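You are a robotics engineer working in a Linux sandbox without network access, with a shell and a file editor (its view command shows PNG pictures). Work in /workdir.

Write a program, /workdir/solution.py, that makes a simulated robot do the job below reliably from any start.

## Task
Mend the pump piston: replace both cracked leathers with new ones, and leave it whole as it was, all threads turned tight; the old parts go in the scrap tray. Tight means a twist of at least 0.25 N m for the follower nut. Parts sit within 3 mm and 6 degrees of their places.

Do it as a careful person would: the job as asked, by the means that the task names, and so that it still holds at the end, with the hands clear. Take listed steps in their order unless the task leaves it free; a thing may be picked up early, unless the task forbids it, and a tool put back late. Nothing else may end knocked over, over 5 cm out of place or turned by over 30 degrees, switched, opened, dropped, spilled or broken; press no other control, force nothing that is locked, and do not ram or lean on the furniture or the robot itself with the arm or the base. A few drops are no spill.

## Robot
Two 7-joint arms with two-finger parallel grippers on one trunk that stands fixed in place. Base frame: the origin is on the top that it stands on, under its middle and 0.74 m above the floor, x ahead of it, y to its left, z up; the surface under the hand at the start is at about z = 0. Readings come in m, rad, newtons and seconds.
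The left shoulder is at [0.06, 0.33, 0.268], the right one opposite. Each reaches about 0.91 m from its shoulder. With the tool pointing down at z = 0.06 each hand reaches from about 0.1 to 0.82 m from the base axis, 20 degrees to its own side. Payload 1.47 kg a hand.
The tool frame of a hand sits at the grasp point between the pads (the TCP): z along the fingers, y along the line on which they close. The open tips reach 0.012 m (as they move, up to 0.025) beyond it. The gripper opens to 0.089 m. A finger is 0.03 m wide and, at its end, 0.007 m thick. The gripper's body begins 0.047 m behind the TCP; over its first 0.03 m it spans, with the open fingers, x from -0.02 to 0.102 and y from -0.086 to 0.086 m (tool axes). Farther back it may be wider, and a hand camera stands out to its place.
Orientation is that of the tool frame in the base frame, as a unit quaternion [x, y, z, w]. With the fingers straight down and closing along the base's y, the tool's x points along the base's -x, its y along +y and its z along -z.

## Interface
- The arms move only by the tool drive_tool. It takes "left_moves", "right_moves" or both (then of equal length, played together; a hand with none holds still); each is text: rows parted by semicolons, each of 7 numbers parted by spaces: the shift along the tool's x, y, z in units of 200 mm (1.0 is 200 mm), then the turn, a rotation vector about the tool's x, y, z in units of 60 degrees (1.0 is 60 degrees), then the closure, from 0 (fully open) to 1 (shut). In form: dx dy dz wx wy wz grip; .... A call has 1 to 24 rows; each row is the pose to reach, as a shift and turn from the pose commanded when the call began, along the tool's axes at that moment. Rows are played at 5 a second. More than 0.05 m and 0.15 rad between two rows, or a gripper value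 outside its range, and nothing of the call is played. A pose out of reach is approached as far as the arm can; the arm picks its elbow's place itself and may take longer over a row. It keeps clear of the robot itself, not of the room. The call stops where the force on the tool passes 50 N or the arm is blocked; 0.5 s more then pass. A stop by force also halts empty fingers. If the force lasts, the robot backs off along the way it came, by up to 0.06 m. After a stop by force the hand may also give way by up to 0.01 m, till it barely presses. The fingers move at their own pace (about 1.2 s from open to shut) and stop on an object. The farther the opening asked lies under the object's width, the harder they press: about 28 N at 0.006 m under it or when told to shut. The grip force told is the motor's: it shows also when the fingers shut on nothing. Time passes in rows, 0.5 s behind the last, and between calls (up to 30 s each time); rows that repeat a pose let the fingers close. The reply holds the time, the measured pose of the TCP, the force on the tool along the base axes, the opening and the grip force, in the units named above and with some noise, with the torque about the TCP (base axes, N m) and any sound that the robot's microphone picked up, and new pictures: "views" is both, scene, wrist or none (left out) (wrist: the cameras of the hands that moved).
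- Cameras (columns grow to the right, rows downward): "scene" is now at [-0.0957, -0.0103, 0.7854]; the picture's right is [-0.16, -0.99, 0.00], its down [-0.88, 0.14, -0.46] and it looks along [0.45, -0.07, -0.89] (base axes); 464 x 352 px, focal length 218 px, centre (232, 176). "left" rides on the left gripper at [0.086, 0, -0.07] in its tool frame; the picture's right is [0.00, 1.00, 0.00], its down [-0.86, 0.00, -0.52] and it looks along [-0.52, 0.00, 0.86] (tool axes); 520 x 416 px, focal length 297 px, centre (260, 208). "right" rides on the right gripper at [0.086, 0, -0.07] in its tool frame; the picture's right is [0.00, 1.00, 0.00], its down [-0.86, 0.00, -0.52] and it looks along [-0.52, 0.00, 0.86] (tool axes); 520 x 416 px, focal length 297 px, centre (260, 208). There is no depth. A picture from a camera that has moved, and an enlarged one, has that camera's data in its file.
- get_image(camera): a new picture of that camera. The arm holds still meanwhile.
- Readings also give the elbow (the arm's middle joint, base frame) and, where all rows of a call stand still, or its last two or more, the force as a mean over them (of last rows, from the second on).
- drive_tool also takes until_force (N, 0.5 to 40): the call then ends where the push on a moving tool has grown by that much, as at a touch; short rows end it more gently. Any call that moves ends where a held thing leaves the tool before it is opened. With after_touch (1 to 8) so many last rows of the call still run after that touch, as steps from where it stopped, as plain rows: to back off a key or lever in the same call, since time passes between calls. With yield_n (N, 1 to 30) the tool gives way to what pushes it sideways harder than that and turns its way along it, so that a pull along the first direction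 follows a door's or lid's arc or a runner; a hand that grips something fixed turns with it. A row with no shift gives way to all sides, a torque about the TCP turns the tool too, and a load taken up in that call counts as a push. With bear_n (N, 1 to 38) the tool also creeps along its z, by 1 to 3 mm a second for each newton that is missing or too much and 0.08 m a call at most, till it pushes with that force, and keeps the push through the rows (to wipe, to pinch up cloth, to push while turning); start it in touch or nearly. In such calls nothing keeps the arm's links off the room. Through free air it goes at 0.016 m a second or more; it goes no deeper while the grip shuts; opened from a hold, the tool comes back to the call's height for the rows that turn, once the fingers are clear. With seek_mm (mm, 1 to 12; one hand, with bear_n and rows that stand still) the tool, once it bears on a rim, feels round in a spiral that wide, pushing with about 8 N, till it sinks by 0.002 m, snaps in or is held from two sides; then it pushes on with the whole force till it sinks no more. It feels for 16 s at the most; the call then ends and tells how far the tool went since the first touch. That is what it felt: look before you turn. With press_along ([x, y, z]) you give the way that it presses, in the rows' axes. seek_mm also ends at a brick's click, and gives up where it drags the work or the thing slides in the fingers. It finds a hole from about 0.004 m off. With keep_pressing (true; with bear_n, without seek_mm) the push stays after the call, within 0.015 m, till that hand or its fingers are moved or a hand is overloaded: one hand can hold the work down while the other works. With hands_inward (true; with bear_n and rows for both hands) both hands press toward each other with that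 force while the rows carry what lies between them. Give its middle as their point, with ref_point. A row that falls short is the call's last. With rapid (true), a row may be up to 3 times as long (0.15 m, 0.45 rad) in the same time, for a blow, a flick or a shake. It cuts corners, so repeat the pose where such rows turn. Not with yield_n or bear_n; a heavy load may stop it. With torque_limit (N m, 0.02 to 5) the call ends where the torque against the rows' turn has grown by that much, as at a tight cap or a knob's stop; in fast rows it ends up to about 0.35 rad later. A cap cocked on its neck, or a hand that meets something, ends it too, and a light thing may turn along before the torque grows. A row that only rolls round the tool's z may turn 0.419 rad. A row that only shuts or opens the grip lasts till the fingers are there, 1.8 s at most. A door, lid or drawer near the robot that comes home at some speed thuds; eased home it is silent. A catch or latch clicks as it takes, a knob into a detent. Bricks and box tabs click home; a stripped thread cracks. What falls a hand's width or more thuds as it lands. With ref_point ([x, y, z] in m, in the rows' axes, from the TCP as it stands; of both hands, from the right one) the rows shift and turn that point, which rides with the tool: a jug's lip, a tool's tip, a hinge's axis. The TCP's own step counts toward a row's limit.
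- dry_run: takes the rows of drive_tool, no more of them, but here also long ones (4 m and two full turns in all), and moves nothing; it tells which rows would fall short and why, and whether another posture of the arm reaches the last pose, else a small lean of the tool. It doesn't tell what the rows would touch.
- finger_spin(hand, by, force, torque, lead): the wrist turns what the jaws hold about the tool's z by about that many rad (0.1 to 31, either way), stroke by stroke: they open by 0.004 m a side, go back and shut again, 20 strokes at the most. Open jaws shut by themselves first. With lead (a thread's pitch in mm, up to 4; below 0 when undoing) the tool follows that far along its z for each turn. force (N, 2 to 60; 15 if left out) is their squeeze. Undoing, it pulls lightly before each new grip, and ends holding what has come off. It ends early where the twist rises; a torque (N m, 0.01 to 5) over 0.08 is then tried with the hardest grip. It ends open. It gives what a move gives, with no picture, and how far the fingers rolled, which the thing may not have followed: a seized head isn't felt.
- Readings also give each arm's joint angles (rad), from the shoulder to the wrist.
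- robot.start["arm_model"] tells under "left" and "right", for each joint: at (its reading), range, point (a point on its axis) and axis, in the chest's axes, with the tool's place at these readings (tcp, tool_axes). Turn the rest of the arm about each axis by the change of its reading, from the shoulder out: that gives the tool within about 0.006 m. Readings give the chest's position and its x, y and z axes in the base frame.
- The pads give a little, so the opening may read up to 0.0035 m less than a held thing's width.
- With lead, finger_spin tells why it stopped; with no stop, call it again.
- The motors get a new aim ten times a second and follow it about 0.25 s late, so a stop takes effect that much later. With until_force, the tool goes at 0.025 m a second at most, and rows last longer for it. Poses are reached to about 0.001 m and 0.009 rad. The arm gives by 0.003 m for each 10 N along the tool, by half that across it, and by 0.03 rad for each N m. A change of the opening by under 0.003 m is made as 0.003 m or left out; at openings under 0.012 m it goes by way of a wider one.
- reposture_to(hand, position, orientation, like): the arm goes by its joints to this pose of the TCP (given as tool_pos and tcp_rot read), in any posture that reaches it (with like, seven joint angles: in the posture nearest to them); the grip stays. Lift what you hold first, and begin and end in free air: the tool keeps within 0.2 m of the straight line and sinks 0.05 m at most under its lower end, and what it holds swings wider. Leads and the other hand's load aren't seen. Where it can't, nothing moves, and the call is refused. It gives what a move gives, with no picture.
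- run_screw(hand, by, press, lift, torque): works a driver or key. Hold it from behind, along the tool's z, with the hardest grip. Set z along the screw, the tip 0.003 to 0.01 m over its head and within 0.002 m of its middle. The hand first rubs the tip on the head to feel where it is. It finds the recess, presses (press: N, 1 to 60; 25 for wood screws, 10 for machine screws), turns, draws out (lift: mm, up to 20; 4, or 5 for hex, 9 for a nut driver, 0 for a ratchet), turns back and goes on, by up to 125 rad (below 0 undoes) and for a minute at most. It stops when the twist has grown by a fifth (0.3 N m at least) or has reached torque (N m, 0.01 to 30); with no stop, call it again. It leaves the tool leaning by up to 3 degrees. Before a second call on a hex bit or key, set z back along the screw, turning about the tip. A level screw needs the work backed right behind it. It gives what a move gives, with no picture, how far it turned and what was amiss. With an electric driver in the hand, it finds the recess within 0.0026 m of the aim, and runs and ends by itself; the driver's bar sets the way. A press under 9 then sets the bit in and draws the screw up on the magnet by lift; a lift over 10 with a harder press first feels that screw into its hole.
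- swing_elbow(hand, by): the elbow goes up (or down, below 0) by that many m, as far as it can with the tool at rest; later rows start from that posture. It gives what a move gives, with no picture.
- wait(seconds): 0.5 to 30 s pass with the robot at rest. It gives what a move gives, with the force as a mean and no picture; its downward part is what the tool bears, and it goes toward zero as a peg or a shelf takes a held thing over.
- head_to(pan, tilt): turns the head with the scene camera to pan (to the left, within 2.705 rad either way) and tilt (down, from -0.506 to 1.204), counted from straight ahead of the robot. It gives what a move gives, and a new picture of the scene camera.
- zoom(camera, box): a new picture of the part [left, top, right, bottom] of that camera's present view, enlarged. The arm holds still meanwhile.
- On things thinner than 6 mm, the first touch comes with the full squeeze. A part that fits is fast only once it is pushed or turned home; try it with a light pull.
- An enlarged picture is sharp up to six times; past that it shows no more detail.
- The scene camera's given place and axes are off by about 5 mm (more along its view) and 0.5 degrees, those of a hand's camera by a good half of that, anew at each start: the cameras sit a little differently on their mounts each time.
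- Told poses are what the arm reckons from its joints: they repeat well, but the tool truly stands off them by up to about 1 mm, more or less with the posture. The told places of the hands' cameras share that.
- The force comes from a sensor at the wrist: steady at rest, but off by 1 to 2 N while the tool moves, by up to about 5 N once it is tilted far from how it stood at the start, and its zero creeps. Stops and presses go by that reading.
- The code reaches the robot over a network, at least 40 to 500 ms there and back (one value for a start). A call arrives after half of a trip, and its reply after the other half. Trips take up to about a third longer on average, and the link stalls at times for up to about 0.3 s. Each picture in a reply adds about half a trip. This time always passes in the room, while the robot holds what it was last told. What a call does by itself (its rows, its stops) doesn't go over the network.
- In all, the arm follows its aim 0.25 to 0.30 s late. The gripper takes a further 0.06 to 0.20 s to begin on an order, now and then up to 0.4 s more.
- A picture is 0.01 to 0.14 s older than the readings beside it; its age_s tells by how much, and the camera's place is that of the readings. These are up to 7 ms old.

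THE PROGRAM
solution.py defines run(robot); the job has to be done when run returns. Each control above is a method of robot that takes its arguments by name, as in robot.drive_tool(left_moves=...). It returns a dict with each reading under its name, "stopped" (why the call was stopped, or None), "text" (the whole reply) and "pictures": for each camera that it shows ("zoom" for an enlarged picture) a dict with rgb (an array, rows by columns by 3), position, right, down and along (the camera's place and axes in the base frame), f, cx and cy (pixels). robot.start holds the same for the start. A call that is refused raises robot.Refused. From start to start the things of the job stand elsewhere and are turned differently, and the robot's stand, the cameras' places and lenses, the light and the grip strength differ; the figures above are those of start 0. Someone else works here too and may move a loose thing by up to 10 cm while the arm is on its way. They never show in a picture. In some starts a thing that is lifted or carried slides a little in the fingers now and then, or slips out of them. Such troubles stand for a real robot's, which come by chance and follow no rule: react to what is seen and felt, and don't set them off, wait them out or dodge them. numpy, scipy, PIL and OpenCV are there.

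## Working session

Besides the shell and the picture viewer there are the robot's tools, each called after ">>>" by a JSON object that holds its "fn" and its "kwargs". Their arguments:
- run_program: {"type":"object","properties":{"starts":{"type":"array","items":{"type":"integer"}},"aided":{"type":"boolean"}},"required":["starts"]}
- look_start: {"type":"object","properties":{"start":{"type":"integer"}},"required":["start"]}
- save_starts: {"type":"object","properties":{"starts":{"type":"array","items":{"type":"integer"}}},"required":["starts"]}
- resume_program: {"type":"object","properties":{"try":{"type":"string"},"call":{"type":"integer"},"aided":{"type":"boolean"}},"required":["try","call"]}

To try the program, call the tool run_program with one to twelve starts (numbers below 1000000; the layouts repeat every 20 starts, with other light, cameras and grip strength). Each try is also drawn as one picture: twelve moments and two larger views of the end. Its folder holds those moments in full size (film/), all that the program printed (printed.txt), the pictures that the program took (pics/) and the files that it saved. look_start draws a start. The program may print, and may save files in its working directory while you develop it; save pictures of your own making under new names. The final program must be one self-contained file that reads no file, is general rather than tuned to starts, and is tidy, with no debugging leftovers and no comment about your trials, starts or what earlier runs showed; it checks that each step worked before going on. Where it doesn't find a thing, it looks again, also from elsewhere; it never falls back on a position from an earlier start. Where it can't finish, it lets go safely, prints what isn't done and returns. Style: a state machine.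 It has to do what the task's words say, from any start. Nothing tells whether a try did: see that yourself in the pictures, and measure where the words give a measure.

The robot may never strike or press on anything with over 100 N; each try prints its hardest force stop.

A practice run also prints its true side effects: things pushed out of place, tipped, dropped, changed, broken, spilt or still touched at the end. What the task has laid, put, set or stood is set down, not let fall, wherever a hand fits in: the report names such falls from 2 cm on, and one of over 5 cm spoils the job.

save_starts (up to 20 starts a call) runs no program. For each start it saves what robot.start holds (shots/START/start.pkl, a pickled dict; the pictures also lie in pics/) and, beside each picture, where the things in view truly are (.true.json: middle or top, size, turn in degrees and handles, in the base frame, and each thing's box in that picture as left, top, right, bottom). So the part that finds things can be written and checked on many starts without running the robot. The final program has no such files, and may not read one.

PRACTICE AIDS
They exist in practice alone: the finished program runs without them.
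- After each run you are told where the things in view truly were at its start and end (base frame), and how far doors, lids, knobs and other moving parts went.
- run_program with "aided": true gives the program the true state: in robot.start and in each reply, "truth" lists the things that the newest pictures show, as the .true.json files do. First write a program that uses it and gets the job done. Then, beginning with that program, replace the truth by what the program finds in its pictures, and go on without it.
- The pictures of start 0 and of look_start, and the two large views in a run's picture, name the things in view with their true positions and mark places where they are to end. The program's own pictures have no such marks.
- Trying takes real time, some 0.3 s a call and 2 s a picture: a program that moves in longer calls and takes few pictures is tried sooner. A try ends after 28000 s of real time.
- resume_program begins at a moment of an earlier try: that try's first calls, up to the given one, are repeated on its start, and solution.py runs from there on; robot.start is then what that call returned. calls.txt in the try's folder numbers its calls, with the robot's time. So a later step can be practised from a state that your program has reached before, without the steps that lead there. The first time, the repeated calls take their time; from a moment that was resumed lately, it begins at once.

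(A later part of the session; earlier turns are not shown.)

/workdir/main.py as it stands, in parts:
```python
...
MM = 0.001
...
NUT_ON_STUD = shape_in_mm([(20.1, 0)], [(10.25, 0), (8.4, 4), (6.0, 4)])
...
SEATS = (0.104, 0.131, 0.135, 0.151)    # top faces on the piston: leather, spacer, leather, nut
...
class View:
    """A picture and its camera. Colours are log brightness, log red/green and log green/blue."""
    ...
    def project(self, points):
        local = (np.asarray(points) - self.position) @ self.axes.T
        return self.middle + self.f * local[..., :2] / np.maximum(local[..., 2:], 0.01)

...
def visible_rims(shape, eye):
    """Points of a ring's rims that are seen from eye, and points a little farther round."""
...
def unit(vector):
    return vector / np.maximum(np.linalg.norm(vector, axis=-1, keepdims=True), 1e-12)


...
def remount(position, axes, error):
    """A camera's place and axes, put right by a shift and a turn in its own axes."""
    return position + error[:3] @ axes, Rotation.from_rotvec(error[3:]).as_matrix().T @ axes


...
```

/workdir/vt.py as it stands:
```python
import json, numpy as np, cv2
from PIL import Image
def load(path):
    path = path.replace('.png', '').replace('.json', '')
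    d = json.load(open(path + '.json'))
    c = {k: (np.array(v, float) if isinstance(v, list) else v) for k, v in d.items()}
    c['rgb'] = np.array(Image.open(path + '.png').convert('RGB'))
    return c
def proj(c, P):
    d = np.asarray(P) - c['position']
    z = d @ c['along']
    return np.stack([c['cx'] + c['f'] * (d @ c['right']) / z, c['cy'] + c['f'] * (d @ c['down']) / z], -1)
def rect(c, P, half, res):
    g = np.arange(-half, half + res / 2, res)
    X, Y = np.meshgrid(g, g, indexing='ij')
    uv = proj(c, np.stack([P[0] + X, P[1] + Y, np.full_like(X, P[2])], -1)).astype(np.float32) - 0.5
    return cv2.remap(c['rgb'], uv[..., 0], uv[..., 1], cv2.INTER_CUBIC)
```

```bash
cd /workdir && cat > cal_an.py <<'EOF'
from off import *
import pickle
R=pickle.load(open('cal.pkl','rb'))
def solve(S, along=None):
    def misfit(u):
        e,top=u[:6],np.append(u[6:],SEATS[-1]); out=[]
        for p,a,l,*_ in S:
            p,a=remount(p,a,e); m=p+l@a-top
            if along is None: out+=list(m/(0.25*MM))
            else:
                s=unit(l@a); dist=np.linalg.norm(l); d=m@s
                out+=list((m-d*s)/(0.25*MM)+s*d/along(dist))
        return np.array([*out,*e[:3]/(4*MM),*e[3:]/0.006])
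    x0=S[0][0]+S[0][2]@S[0][1]
    return least_squares(misfit,np.append(np.zeros(6),x0[:2]),x_scale=MM)
if __name__=='__main__':
  for r in R:
    S=r['s']
    if len(S)<4: continue
    s=solve(S); s2=solve(S,lambda d:(0.25*MM*(d/0.1)**2*1.5))
    top=np.append(s2.x[6:],SEATS[-1]); res=[]
    for p,a,l,*_ in S:
        p,a=remount(p,a,s2.x[:6]); m=p+l@a-top; res.append(m@unit(l@a)*1000)
    print(r['run'],r['side'][0],'max %.1f %.1f'%(np.abs(s.fun).max(),np.abs(s2.fun).max()),np.round((s.x[6:]-r['truth'][:2])*1000,1),np.round((s2.x[6:]-r['truth'][:2])*1000,1),'e',np.round(s.x[:3]*1000,1),np.round(s2.x[:3]*1000,1),'along',np.round(res,1), 'd',np.round([np.linalg.norm(x[2]) for x in S[:2]],3))
EOF
python3 cal_an.py
```

```text
041_start100 r max 1.4 0.7 [0.3 0.1] [0.2 0.1] e [ 1.1 -0.9 -0.5] [ 1.1 -0.7 -0.5] along [-0.2  0.4 -0.1 -0. ] d [0.205 0.14 ]
041_start101 r max 1.3 1.0 [0.5 0.1] [0.4 0.1] e [-3.7  0.2  4.2] [-3.7  0.3  4.2] along [-0.3  0.3 -0.2 -0.2] d [0.204 0.133]
041_start102 r max 3.0 0.9 [-0.2 -0.1] [-0.5 -0.1] e [-0.5 -4.1 -2.2] [-0.4 -3.3 -2.4] along [-1.   0.8 -0.3 -0. ] d [0.207 0.142]
041_start103 r max 0.5 0.5 [-0.2  0.5] [-0.2  0.5] e [ 2.1 -0.5  0.3] [ 2.1 -0.5  0.3] along [-0. -0.  0.  0.] d [0.205 0.14 ]
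041_start104 r max 1.7 1.1 [0.7 0.2] [0.5 0.1] e [0.7 0.9 4.5] [0.7 1.  4.5] along [-0.2  0.5 -0.2 -0.3] d [0.206 0.135]
041_start105 r max 1.7 0.6 [-0.4  0.3] [-0.6  0.3] e [0.2 0.4 0.2] [0.2 0.8 0.1] along [-0.6  0.5 -0.1 -0.2] d [0.203 0.14 ]
041_start106 r max 1.5 1.4 [ 0.  -0.7] [-0.1 -0.7] e [ 1.9 -2.3 -5.7] [ 2.  -2.5 -5.5] along [ 0.5  0.3 -0.2  0.3] d [0.213 0.145]
041_start107 r max 3.0 1.1 [ 0.1 -0.5] [-0.1 -0.6] e [-1.8 -1.1  4.4] [-1.9 -0.8  4.2] along [-0.7  0.7 -0.3 -0.4] d [0.201 0.134]
041_start108 r max 2.2 1.2 [0.4 0.1] [0.2 0. ] e [-2.8  1.1 -4.8] [-2.8  1.4 -4.9] along [-0.6  0.6 -0.2 -0.2] d [0.215 0.142]
041_start109 r max 3.8 0.9 [-0.  -0.2] [-0.3 -0.2] e [-3.1 -1.6 -2.7] [-3.1 -0.7 -3. ] along [-1.3  0.7 -0.5  0. ] d [0.205 0.14 ]
043_start110 r max 3.1 1.1 [0.9 0.2] [0.8 0.1] e [1.3 1.6 1.6] [1.2 2.1 1.5] along [-0.8  0.7 -0.1 -0.4] d [0.205 0.138]
043_start111 r max 1.8 0.7 [ 0.5 -0.2] [ 0.5 -0.2] e [ 1.4 -2.3  1.4] [ 1.4 -1.9  1.3] along [-0.6  0.1  0.  -0.1] d [0.206 0.138]
043_start112 r max 1.2 1.2 [ 0.1 -0.6] [ 0.1 -0.6] e [-0.4 -0.7 -0.3] [-0.4 -0.6 -0.3] along [-0.2  0.2  0.1 -0.2] d [0.211 0.14 ]
043_start113 r max 1.2 1.2 [ 0.3 -1. ] [ 0.3 -1. ] e [0.4 0.1 4.9] [0.4 0.1 4.9] along [-0.   0.2  0.  -0.2] d [0.201 0.135]
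043_start114 r max 1.7 0.8 [0.7 0.9] [0.6 0.9] e [-2.7  1.9 -3.1] [-2.7  2.1 -3.2] along [-0.4  0.4 -0.2  0.1] d [0.213 0.14 ]
043_start115 r max 3.2 1.0 [ 0.6 -0.3] [ 0.3 -0.4] e [ 0.2 -2.9 -1.8] [ 0.4 -2.4 -1.9] along [-1.   0.8 -0.2 -0.3] d [0.215 0.142]
043_start116 r max 1.2 0.8 [ 0.5 -0.6] [ 0.5 -0.6] e [-3.4  3.   1.9] [-3.3  3.1  1.9] along [-0.1 -0.1  0.3 -0.1] d [0.204 0.135]
043_start117 r max 2.5 0.7 [-0.3 -0.5] [-0.4 -0.6] e [-0.5  0.3 -2.5] [-0.3  0.8 -2.7] along [-0.8  0.4  0.  -0.4] d [0.208 0.142]
043_start118 r max 2.6 1.2 [0.1 0.4] [-0.   0.4] e [-0.2 -0.6  1.7] [-0.2  0.2  1.6] along [-0.9  0.4 -0.   0.1] d [0.201 0.138]
043_start119 r max 1.5 0.7 [ 0.5 -0.2] [ 0.5 -0.2] e [-1.6 -0.7  3.1] [-1.7 -0.5  2.9] along [-0.5  0.1  0.  -0.2] d [0.209 0.135]
043_start120 r max 3.2 1.1 [-0.2  0.7] [-0.3  0.7] e [ 3.5 -0.3 -4.1] [ 3.5  0.5 -4.3] along [-1.   0.4 -0.   0. ] d [0.211 0.145]
043_start121 r max 3.2 1.8 [0.4 0. ] [ 0.2 -0. ] e [-0.4 -1.8 -7. ] [-0.3 -1.1 -7.1] along [-0.9  0.9 -0.3 -0.1] d [0.211 0.146]
051_start1007 r max 2.1 0.7 [ 0.2 -0.2] [ 0.1 -0.2] e [ 0.5 -2.7 -1. ] [ 0.5 -2.5 -1. ] along [-0.3  0.6 -0.2 -0.3] d [0.209 0.141]
051_start1038 r max 3.5 1.4 [ 0.9 -0. ] [ 0.7 -0.2] e [ 1.2 -1.1 -3. ] [ 1.3 -0.6 -3. ] along [-0.6  0.9 -0.1 -0.4] d [0.208 0.143]
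051_start1041 r max 3.7 0.8 [0.4 0.6] [0.3 0.5] e [-0.   1.  -3.1] [ 0.   1.8 -3.4] along [-1.2  0.4 -0.  -0.1] d [0.21  0.142]
051_start1087 r max 1.3 1.3 [-0.1  0.5] [-0.2  0.5] e [-3.  -0.2 -5.3] [-2.9 -0.1 -5.3] along [-0.2  0.3 -0.4  0.3] d [0.216 0.142]
051_start1092 r max 2.6 1.3 [0.4 0.5] [0.2 0.5] e [ 1.8 -0.7 -5.1] [ 1.9 -0.2 -5.2] along [-0.7  0.6 -0.3 -0.1] d [0.212 0.146]
051_start1095 r max 1.3 0.5 [-0.1  0.7] [-0.2  0.7] e [ 2.2  0.2 -1.4] [ 2.2  0.4 -1.4] along [-0.2  0.3 -0.1 -0.1] d [0.208 0.142]
051_start1118 r max 2.0 0.6 [0.7 0.8] [0.7 0.8] e [-0.2  1.   0.1] [-0.3  1.5 -0. ] along [-0.7  0.3 -0.1  0.1] d [0.203 0.139]
051_start120 r max 3.1 1.1 [-0.2  0.8] [-0.2  0.8] e [ 3.7  0.4 -4.1] [ 3.6  1.  -4.3] along [-1.   0.   0.1  0.1] d [0.213 0.146]
052_start122 r max 1.5 0.8 [0.8 0. ] [0.7 0. ] e [-2.3 -1.7 -3. ] [-2.3 -1.4 -3. ] along [-0.3  0.5 -0.3  0.2] d [0.207 0.141]
052_start123 r max 7.7 1.7 [0.2 0.4] [-0.1  0.4] e [ 0.6 -1.   5.7] [0.2 0.7 5. ] along [-2.7  0.6 -0.8  0.5] d [0.201 0.134]
052_start123 r max 6.1 1.2 [0.1 0.6] [-0.2  0.6] e [ 0.4 -1.   5.5] [0.2 0.4 5. ] along [-2.1  0.7 -0.8  0.5] d [0.201 0.135]
052_start124 r max 2.6 0.9 [-0.   0.5] [-0.2  0.4] e [-0.6 -2.3  1.2] [-0.5 -1.8  1. ] along [-0.9  0.6 -0.1 -0.3] d [0.205 0.138]
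052_start125 r max 3.1 0.7 [0.2 0.3] [-0.   0.3] e [ 0.9 -0.8  0.1] [ 0.9 -0.1 -0.2] along [-1.1  0.6 -0.4  0.1] d [0.205 0.14 ]
052_start126 r max 1.6 1.6 [ 0.5 -0.1] [ 0.5 -0.1] e [-1.1 -2.5 -6.3] [-1.1 -2.4 -6.2] along [0.1 0.3 0.1 0. ] d [0.213 0.145]
052_start127 r max 2.9 1.0 [ 0.1 -0. ] [-0.1 -0.1] e [-1.3  1.2 -1.6] [-1.3  1.9 -1.8] along [-1.   0.5 -0.3 -0.1] d [0.205 0.139]
052_start128 r max 4.9 1.3 [-1.2  0. ] [-1.5 -0.1] e [-0.1  2.  -3. ] [-0.2  3.  -3.3] along [-1.5  1.1 -0.4 -0.4] d [0.208 0.143]
052_start128 r max 22.7 4.9 [-0.9  0.1] [-1.1 -0. ] e [ 0.  -3.7 -0.9] [-0.1  2.4 -2.6] along [-7.9  1.4  0.3  0.4] d [0.201 0.142]
052_start129 r max 1.8 1.7 [0.4 0.5] [0.5 0.5] e [ 4.2  0.6 -7.1] [ 4.2  0.3 -6.9] along [ 0.4 -0.1  0.4 -0.1] d [0.211 0.148]
052_start130 r max 2.6 0.9 [ 0.3 -0.9] [ 0.2 -0.9] e [-0.   1.  -3.3] [-0.1  1.4 -3.5] along [-0.8  0.3 -0.1 -0.1] d [0.215 0.143]
052_start131 r max 1.3 1.3 [0.8 0.5] [0.9 0.4] e [-0.5  1.6 -5.2] [-0.5  1.7 -5.2] along [-0.2  0.1  0.2 -0.1] d [0.212 0.143]
052_start132 r max 1.8 0.9 [ 0.1 -0.1] [ 0.  -0.1] e [ 2.6 -0.1  3.4] [ 2.6 -0.2  3.4] along [ 0.   0.4  0.1 -0.4] d [0.201 0.138]
052_start133 r max 1.3 0.6 [0.2 0.8] [0.2 0.7] e [-0.1 -0.3 -0.9] [-0.1  0.1 -1. ] along [-0.5  0.3  0.1 -0.1] d [0.204 0.139]
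```

```bash
cd /workdir && cat > cal_show.py <<'EOF'
from off import *
import pickle, sys
R=pickle.load(open('cal.pkl','rb'))
rows=[]
for r in R:
    if r['run'] in sys.argv[1:]:
        ims=[]
        for p,a,l,s,f in r['s']:
            c=load(f); v=View(c); v.position,v.axes=p,a; top=p+l@a
            im=c['rgb'].copy(); pts,_=visible_rims(NUT_ON_STUD,p-top)
            im=cv2.resize(im,None,fx=1.5,fy=1.5,interpolation=cv2.INTER_CUBIC)
            for x,y in (v.project(top+pts)+0.5)*1.5-0.5: cv2.circle(im,(int(round(x)),int(round(y))),1,(0,0,255),-1)
            cx,cy=((v.project(top)+0.5)*1.5).astype(int)
            im=cv2.getRectSubPix(im,(400,400),(float(cx),float(cy)))
            ims.append(im)
        rows.append(np.hstack(ims))
cv2.imwrite('pics/m.png',np.vstack(rows)[...,::-1])
EOF
python3 cal_show.py 052_start123 052_start128; grep -n -A22 'STATE calibrate' runs/052_start128/log.txt | cut -c1-200 | head -40
```

```text
9:  18.4 #11 p2 STATE calibrate  [ 0.1 -0.6  0.   1.6 -0.   2.2 -1.5]
10-  23.2 #16 p4       fit s0.79 d [ 0.9  10.25  3.4 ] col [-0.5   0.17  0.61]
11-  27.6 #19 p5       fit s0.91 d [-1.36 -5.29 -8.51] col [-1.1  0.4  0.6]
12-  35.0 #23 p6       fit s0.95 d [ 1.34 -5.96 -7.58] col [-0.09  0.13  0.56]
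13-  39.0 #26 p7       fit s0.89 d [-0.12 -3.84 -7.32] col [-0.4   0.16  0.55]
14-  39.0 #26 p7   TROUBLE the looks at the nut disagree ['calibrate']
15-  39.0 #26 p7 STATE recover  [ 0.1 -0.7  0.8  2.6  0.5  1.1 -1. ]
16:  42.7 #28 p7 STATE calibrate  [ 0.1 -0.7  0.8  2.5  0.5  1.2 -1. ]
17-  46.0 #34 p9       fit s0.81 d [ 0.66 10.19  3.47] col [-0.49  0.17  0.62]
18-  50.4 #37 p10       fit s0.91 d [-1.37 -5.2  -8.3 ] col [-1.06  0.41  0.63]
19-  57.7 #41 p11       fit s0.95 d [ 1.67 -5.77 -7.49] col [-0.13  0.13  0.56]
20-  61.8 #44 p12       fit s0.87 d [ 0.04 -3.67 -7.58] col [-0.42  0.16  0.56]
21-  61.8 #44 p12   TROUBLE the looks at the nut disagree ['calibrate']
22-  61.8 #44 p12 STATE recover  [ 0.2 -0.6  0.8  2.6  0.5  1.1 -0.9]
23:  65.2 #46 p12 STATE calibrate  [ 0.2 -0.7  0.7  2.5  0.5  1.2 -0.9]
24-  68.5 #52 p14       fit s0.81 d [0.83 9.98 3.69] col [-0.38  0.17  0.61]
25-  72.9 #55 p15       fit s0.94 d [-1.53 -4.93 -8.93] col [-0.97  0.4   0.62]
26-  80.2 #59 p16       fit s0.95 d [ 1.58 -5.61 -7.93] col [-0.05  0.13  0.56]
27-  84.5 #62 p17       fit s0.87 d [-0.01 -3.29 -7.52] col [-0.33  0.16  0.56]
28-  84.5 #62 p17   TROUBLE the looks at the nut disagree ['calibrate']
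29-  84.5 #62 p17 STATE recover  [ 0.2 -0.6  0.8  2.6  0.5  1.1 -0.9]
30:  87.9 #64 p17 STATE calibrate  [ 0.2 -0.7  0.7  2.5  0.4  1.2 -0.9]
31-  91.4 #70 p19       fit s0.88 d [ 1.1   6.52 -2.91] col [-0.25  0.17  0.61]
32-  95.9 #73 p20       fit s0.90 d [-1.92 -1.4  -2.21] col [-1.    0.41  0.6 ]
33- 103.2 #77 p21       fit s0.95 d [ 0.9  -2.05 -1.7 ] col [0.14 0.13 0.55]
34- 107.2 #80 p22       fit s0.89 d [-0.53 -0.19 -1.01] col [-0.28  0.16  0.56]
35- 107.2 #80 p22    calibrate [ 0.0807  2.8447 -2.7193 -3.9415 -2.568  -1.8439] stud [ 0.2292 -0.0598  0.147 ]
36- 107.2 #80 p22 STATE unscrew  [ 0.2 -0.6  0.7  2.6  0.4  1.1 -0.9]
37- 183.2 #87 p22     finger_spin fingers rolled: -14.661 | strokes: 6
38- 183.2 #88 p23       fit s0.84 d [-0.02  0.04  3.45] col [-1.02  0.48  0.6 ]
39- 183.2 #88 p23    sight_on_piston True [ 0.2292 -0.0598  0.1545]
40- 272.7 #95 p23     finger_spin fingers rolled: -13.963 | strokes: 7
41- 272.7 #96 p24       fit s0.86 d [-0.02  0.3   2.7 ] col [-0.98  0.42  0.61]
42- 272.7 #96 p24    sight_on_piston True [ 0.2292 -0.0598  0.1572]
43- 302.4 #99 p24     finger_spin fingers rolled: -6.283 | strokes: 3 | stopped: it has come off its thread and is still held
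44- 304.6 #102 p25       fit s0.87 d [-0.19  0.23 -0.77] col [-0.32  0.15  0.53]
45- 304.6 #102 p25    measure_held [-0.2291  0.1967 11.7826] tilt 0.6 base [ 0.2289 -0.0606  0.2087] gap 0.0412 F [-0.3  0.1 -1.8]
46- 304.6 #102 p25 STATE lay_aside follower nut [ 2.3 -1.  -0.9  2.5 -0.8  1.5 -2.9]
47- 304.6 #103 p25    plan right yaw -90 lean 0.0 via [[0.229, -0.061, 0.22], [0.229, 0.1, 0.22], [0.229, 0.1, 0.098]]
48- 314.8 #108 p27       fit s0.86 d [-0.    0.23  0.3 ] col [-0.36  0.14  0.5 ]
```

View /workdir/pics/m.png

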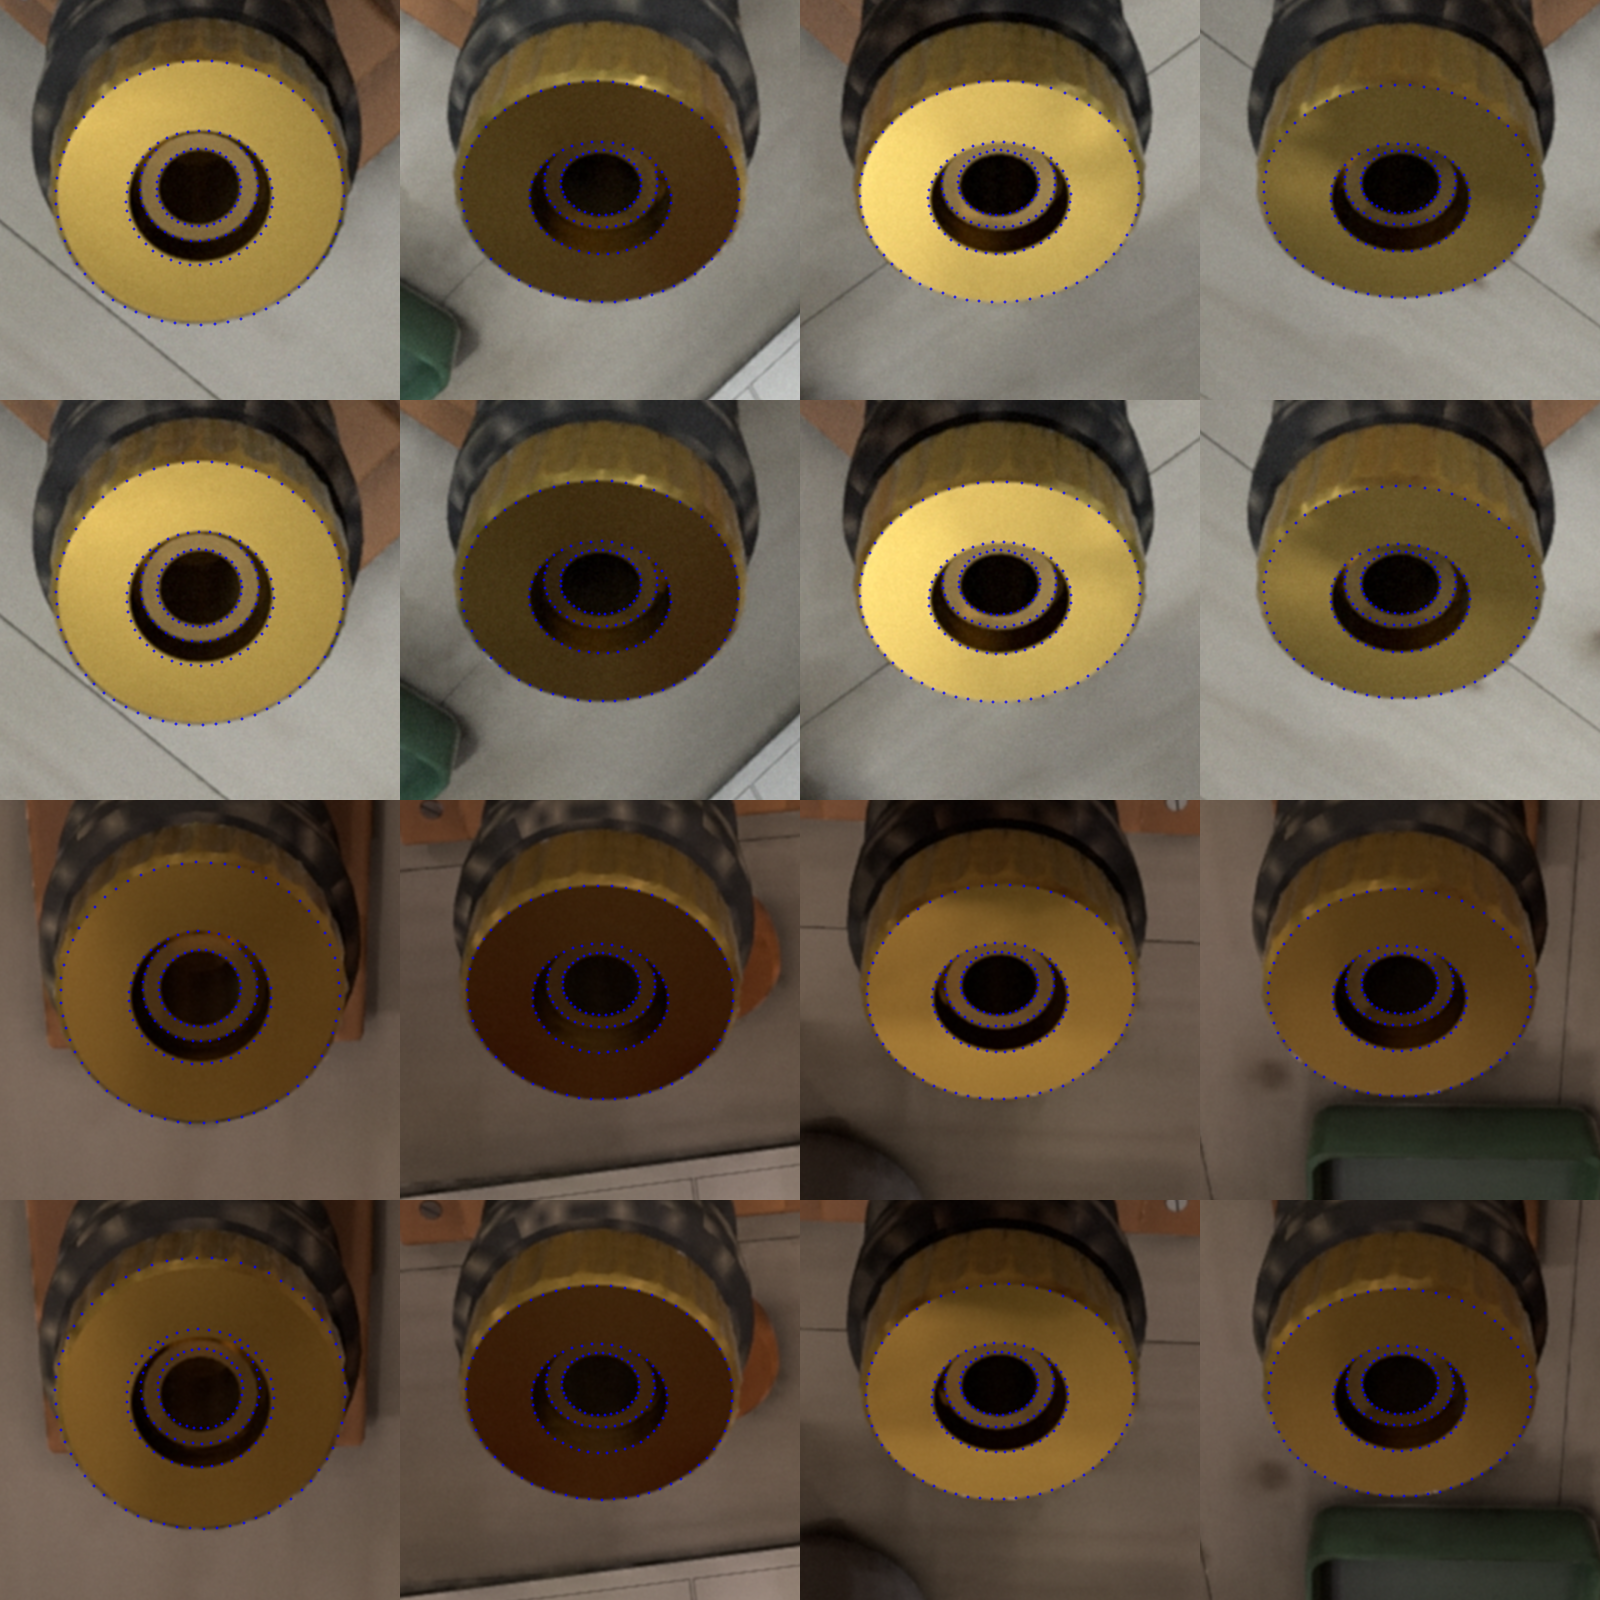

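```bash
cd /workdir && cat > cal_an2.py <<'EOF'
from cal_an import *
def solve2(S,loss,sa=0.002,sd=0.03):
    def app(l): return np.append(unit(l)/sa,1/np.linalg.norm(l)/sd)
    def misfit(u):
        e,top=u[:6],np.append(u[6:],SEATS[-1]); out=[]
        for p,a,l,*_ in S:
            p,a=remount(p,a,e); out+=list(app(a@(top-p))-app(l))
        return np.array([*out,*e[:3]/(4*MM),*e[3:]/0.006])
    x0=S[0][0]+S[0][2]@S[0][1]
    s=least_squares(misfit,np.append(np.zeros(6),x0[:2]),x_scale=MM)
    return s if loss=='linear' else least_squares(misfit,s.x,x_scale=MM,loss=loss,f_scale=1.5)
E={}
for r in R:
    S=r['s']
    if len(S)<4: continue
    s0=solve(S); line=r['run']
    for k,s in dict(old=s0,lin=solve2(S,'linear'),soft=solve2(S,'soft_l1'),cau=solve2(S,'cauchy'),near=solve2(S[1:],'linear')).items():
        e=(s.x[6:]-r['truth'][:2])*1000; E.setdefault(k,[]).append(e)
        if k!='old': line+=' | %s %.1f %.1f %s'%(k,np.abs(s.fun[:4]).max(),np.abs(s.fun[4:]).max(),np.round(e,1))
    print(line)
for k,v in E.items(): print(k,np.mean(v,0),np.std(v,0))
EOF
python3 cal_an2.py
```

```text
041_start100 | lin 0.4 0.8 [0.2 0.1] | soft 0.4 0.8 [0.2 0.1] | cau 0.4 0.9 [0.2 0.1] | near 0.5 0.7 [0.2 0.1]
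041_start101 | lin 0.2 1.0 [0.5 0.1] | soft 0.2 1.0 [0.5 0.1] | cau 0.2 1.0 [0.5 0.1] | near 0.5 1.0 [0.5 0.1]
041_start102 | lin 0.8 1.2 [-0.4 -0.1] | soft 0.8 1.2 [-0.4 -0.1] | cau 0.8 1.3 [-0.5 -0.1] | near 1.0 0.8 [-0.4 -0.1]
041_start103 | lin 0.2 0.5 [-0.2  0.5] | soft 0.2 0.5 [-0.2  0.5] | cau 0.2 0.5 [-0.2  0.5] | near 0.2 0.6 [-0.2  0.6]
041_start104 | lin 0.3 1.1 [0.6 0.1] | soft 0.3 1.1 [0.6 0.1] | cau 0.3 1.1 [0.6 0.1] | near 0.8 1.1 [0.6 0.1]
041_start105 | lin 0.5 0.7 [-0.5  0.3] | soft 0.5 0.8 [-0.5  0.3] | cau 0.5 0.8 [-0.5  0.3] | near 0.7 0.5 [-0.6  0.3]
041_start106 | lin 0.6 1.4 [-0.1 -0.7] | soft 0.6 1.4 [-0.1 -0.7] | cau 0.7 1.4 [-0.1 -0.7] | near 0.4 1.4 [-0.1 -0.7]
041_start107 | lin 0.6 1.2 [-0.  -0.6] | soft 0.5 1.4 [-0.  -0.6] | cau 0.5 1.5 [-0.1 -0.6] | near 1.2 1.0 [-0.  -0.6]
041_start108 | lin 0.4 1.2 [0.2 0.1] | soft 0.4 1.2 [0.2 0.1] | cau 0.4 1.2 [0.2 0.1] | near 0.9 1.2 [0.3 0.1]
041_start109 | lin 1.0 1.2 [-0.2 -0.2] | soft 1.0 1.3 [-0.2 -0.2] | cau 1.0 1.3 [-0.3 -0.2] | near 1.1 0.9 [-0.2 -0.2]
043_start110 | lin 0.7 1.2 [0.8 0.1] | soft 0.6 1.2 [0.8 0.1] | cau 0.6 1.3 [0.8 0.1] | near 1.1 0.8 [0.8 0.1]
043_start111 | lin 0.5 0.6 [ 0.5 -0.2] | soft 0.5 0.6 [ 0.5 -0.2] | cau 0.5 0.7 [ 0.5 -0.2] | near 0.3 0.5 [ 0.5 -0.2]
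043_start112 | lin 0.9 0.9 [ 0.1 -0.6] | soft 0.9 0.9 [ 0.1 -0.6] | cau 0.9 0.9 [ 0.1 -0.6] | near 0.2 0.4 [ 0.2 -0.6]
043_start113 | lin 0.3 1.2 [ 0.3 -1. ] | soft 0.3 1.2 [ 0.3 -1. ] | cau 0.3 1.2 [ 0.3 -1. ] | near 0.2 1.2 [ 0.3 -1. ]
043_start114 | lin 0.3 0.8 [0.6 0.9] | soft 0.3 0.8 [0.6 0.9] | cau 0.3 0.8 [0.6 0.9] | near 0.5 0.8 [0.6 0.9]
043_start115 | lin 0.7 1.2 [ 0.4 -0.4] | soft 0.7 1.3 [ 0.4 -0.4] | cau 0.6 1.5 [ 0.4 -0.4] | near 1.1 0.7 [ 0.4 -0.4]
043_start116 | lin 0.3 0.8 [ 0.5 -0.6] | soft 0.3 0.8 [ 0.5 -0.6] | cau 0.3 0.8 [ 0.5 -0.6] | near 0.5 0.9 [ 0.6 -0.6]
043_start117 | lin 0.6 0.7 [-0.4 -0.6] | soft 0.6 0.8 [-0.4 -0.6] | cau 0.6 0.8 [-0.4 -0.6] | near 0.7 0.7 [-0.4 -0.6]
043_start118 | lin 0.9 1.3 [0.  0.4] | soft 0.9 1.5 [0.  0.4] | cau 0.9 1.7 [0.  0.4] | near 0.7 1.2 [0.  0.4]
043_start119 | lin 0.4 0.7 [ 0.5 -0.2] | soft 0.4 0.7 [ 0.5 -0.2] | cau 0.4 0.7 [ 0.5 -0.2] | near 0.3 0.7 [ 0.5 -0.2]
043_start120 | lin 0.8 1.1 [-0.3  0.7] | soft 0.8 1.1 [-0.3  0.7] | cau 0.8 1.1 [-0.3  0.7] | near 0.4 1.1 [-0.3  0.7]
043_start121 | lin 0.7 1.8 [ 0.2 -0. ] | soft 0.7 1.8 [ 0.2 -0. ] | cau 0.6 1.8 [ 0.2 -0. ] | near 1.2 1.8 [ 0.2 -0. ]
051_start1007 | lin 0.4 1.0 [ 0.1 -0.2] | soft 0.4 1.0 [ 0.1 -0.2] | cau 0.4 1.1 [ 0.1 -0.2] | near 0.9 0.6 [ 0.1 -0.2]
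051_start1038 | lin 0.5 1.4 [ 0.8 -0.1] | soft 0.5 1.5 [ 0.7 -0.1] | cau 0.4 1.7 [ 0.7 -0.1] | near 1.3 0.9 [ 0.7 -0.2]
051_start1041 | lin 0.9 0.8 [0.3 0.5] | soft 0.9 0.8 [0.3 0.5] | cau 0.9 0.8 [0.3 0.5] | near 0.5 0.8 [0.3 0.5]
051_start1087 | lin 0.2 1.3 [-0.2  0.5] | soft 0.2 1.3 [-0.2  0.5] | cau 0.2 1.4 [-0.2  0.5] | near 0.4 1.3 [-0.2  0.5]
051_start1092 | lin 0.5 1.3 [0.2 0.5] | soft 0.5 1.3 [0.2 0.5] | cau 0.5 1.3 [0.2 0.5] | near 0.9 1.3 [0.2 0.5]
051_start1095 | lin 0.1 0.6 [-0.2  0.7] | soft 0.1 0.6 [-0.2  0.7] | cau 0.1 0.6 [-0.2  0.7] | near 0.5 0.6 [-0.2  0.7]
051_start1118 | lin 0.6 0.6 [0.7 0.8] | soft 0.6 0.6 [0.7 0.8] | cau 0.6 0.7 [0.7 0.8] | near 0.4 0.5 [0.7 0.8]
051_start120 | lin 0.7 1.1 [-0.2  0.8] | soft 0.7 1.1 [-0.2  0.8] | cau 0.7 1.1 [-0.2  0.8] | near 0.1 1.1 [-0.2  0.8]
052_start122 | lin 0.5 0.8 [0.7 0. ] | soft 0.5 0.8 [0.7 0. ] | cau 0.5 0.8 [0.7 0. ] | near 0.5 0.8 [0.7 0. ]
052_start123 | lin 2.2 1.4 [-0.   0.4] | soft 2.3 1.6 [-0.   0.4] | cau 2.4 2.0 [-0.1  0.4] | near 0.8 1.6 [-0.   0.4]
052_start123 | lin 1.8 1.4 [-0.1  0.6] | soft 1.8 1.5 [-0.1  0.6] | cau 1.9 1.8 [-0.2  0.6] | near 0.9 1.7 [-0.1  0.6]
052_start124 | lin 0.7 1.0 [-0.2  0.4] | soft 0.7 1.1 [-0.2  0.4] | cau 0.7 1.2 [-0.2  0.4] | near 0.9 0.7 [-0.1  0.4]
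052_start125 | lin 0.8 1.0 [0.  0.3] | soft 0.8 1.0 [0.  0.3] | cau 0.8 1.0 [0.  0.3] | near 0.9 0.8 [0.  0.3]
052_start126 | lin 0.5 1.6 [ 0.5 -0.1] | soft 0.5 1.6 [ 0.5 -0.1] | cau 0.5 1.6 [ 0.5 -0.1] | near 0.3 1.6 [ 0.5 -0.2]
052_start127 | lin 0.7 0.9 [-0.1 -0.1] | soft 0.7 0.9 [-0.1 -0.1] | cau 0.7 1.0 [-0.1 -0.1] | near 0.9 0.6 [-0.1 -0.1]
052_start128 | lin 1.1 1.8 [-1.4 -0.1] | soft 1.0 2.1 [-1.4 -0.1] | cau 0.9 2.4 [-1.5 -0.1] | near 1.7 0.8 [-1.4 -0.1]
052_start128 | lin 6.3 2.1 [-1. -0.] | soft 6.6 1.6 [-1.1 -0. ] | cau 6.7 1.5 [-1.1 -0. ] | near 1.1 0.8 [-1.  -0.1]
052_start129 | lin 0.2 1.7 [0.5 0.5] | soft 0.2 1.7 [0.5 0.5] | cau 0.2 1.7 [0.5 0.5] | near 0.2 1.7 [0.5 0.5]
052_start130 | lin 0.6 0.9 [ 0.3 -0.9] | soft 0.6 0.9 [ 0.3 -0.9] | cau 0.6 0.9 [ 0.3 -0.9] | near 0.5 0.9 [ 0.3 -0.9]
052_start131 | lin 0.1 1.3 [0.9 0.4] | soft 0.1 1.3 [0.9 0.4] | cau 0.1 1.3 [0.9 0.4] | near 0.2 1.3 [0.9 0.4]
052_start132 | lin 0.5 0.9 [ 0.  -0.1] | soft 0.5 0.9 [ 0.  -0.1] | cau 0.5 0.8 [ 0.1 -0.1] | near 0.6 0.8 [ 0.  -0.1]
052_start133 | lin 0.4 0.5 [0.2 0.7] | soft 0.4 0.5 [0.2 0.7] | cau 0.4 0.5 [0.2 0.7] | near 0.3 0.3 [0.2 0.7]
old [0.2138 0.1166] [0.4312 0.4702]
lin [0.1153 0.0776] [0.459 0.478]
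soft [0.1104 0.0771] [0.4629 0.4789]
cau [0.1052 0.0769] [0.4661 0.4799]
near [0.1165 0.071 ] [0.4568 0.4773]
```

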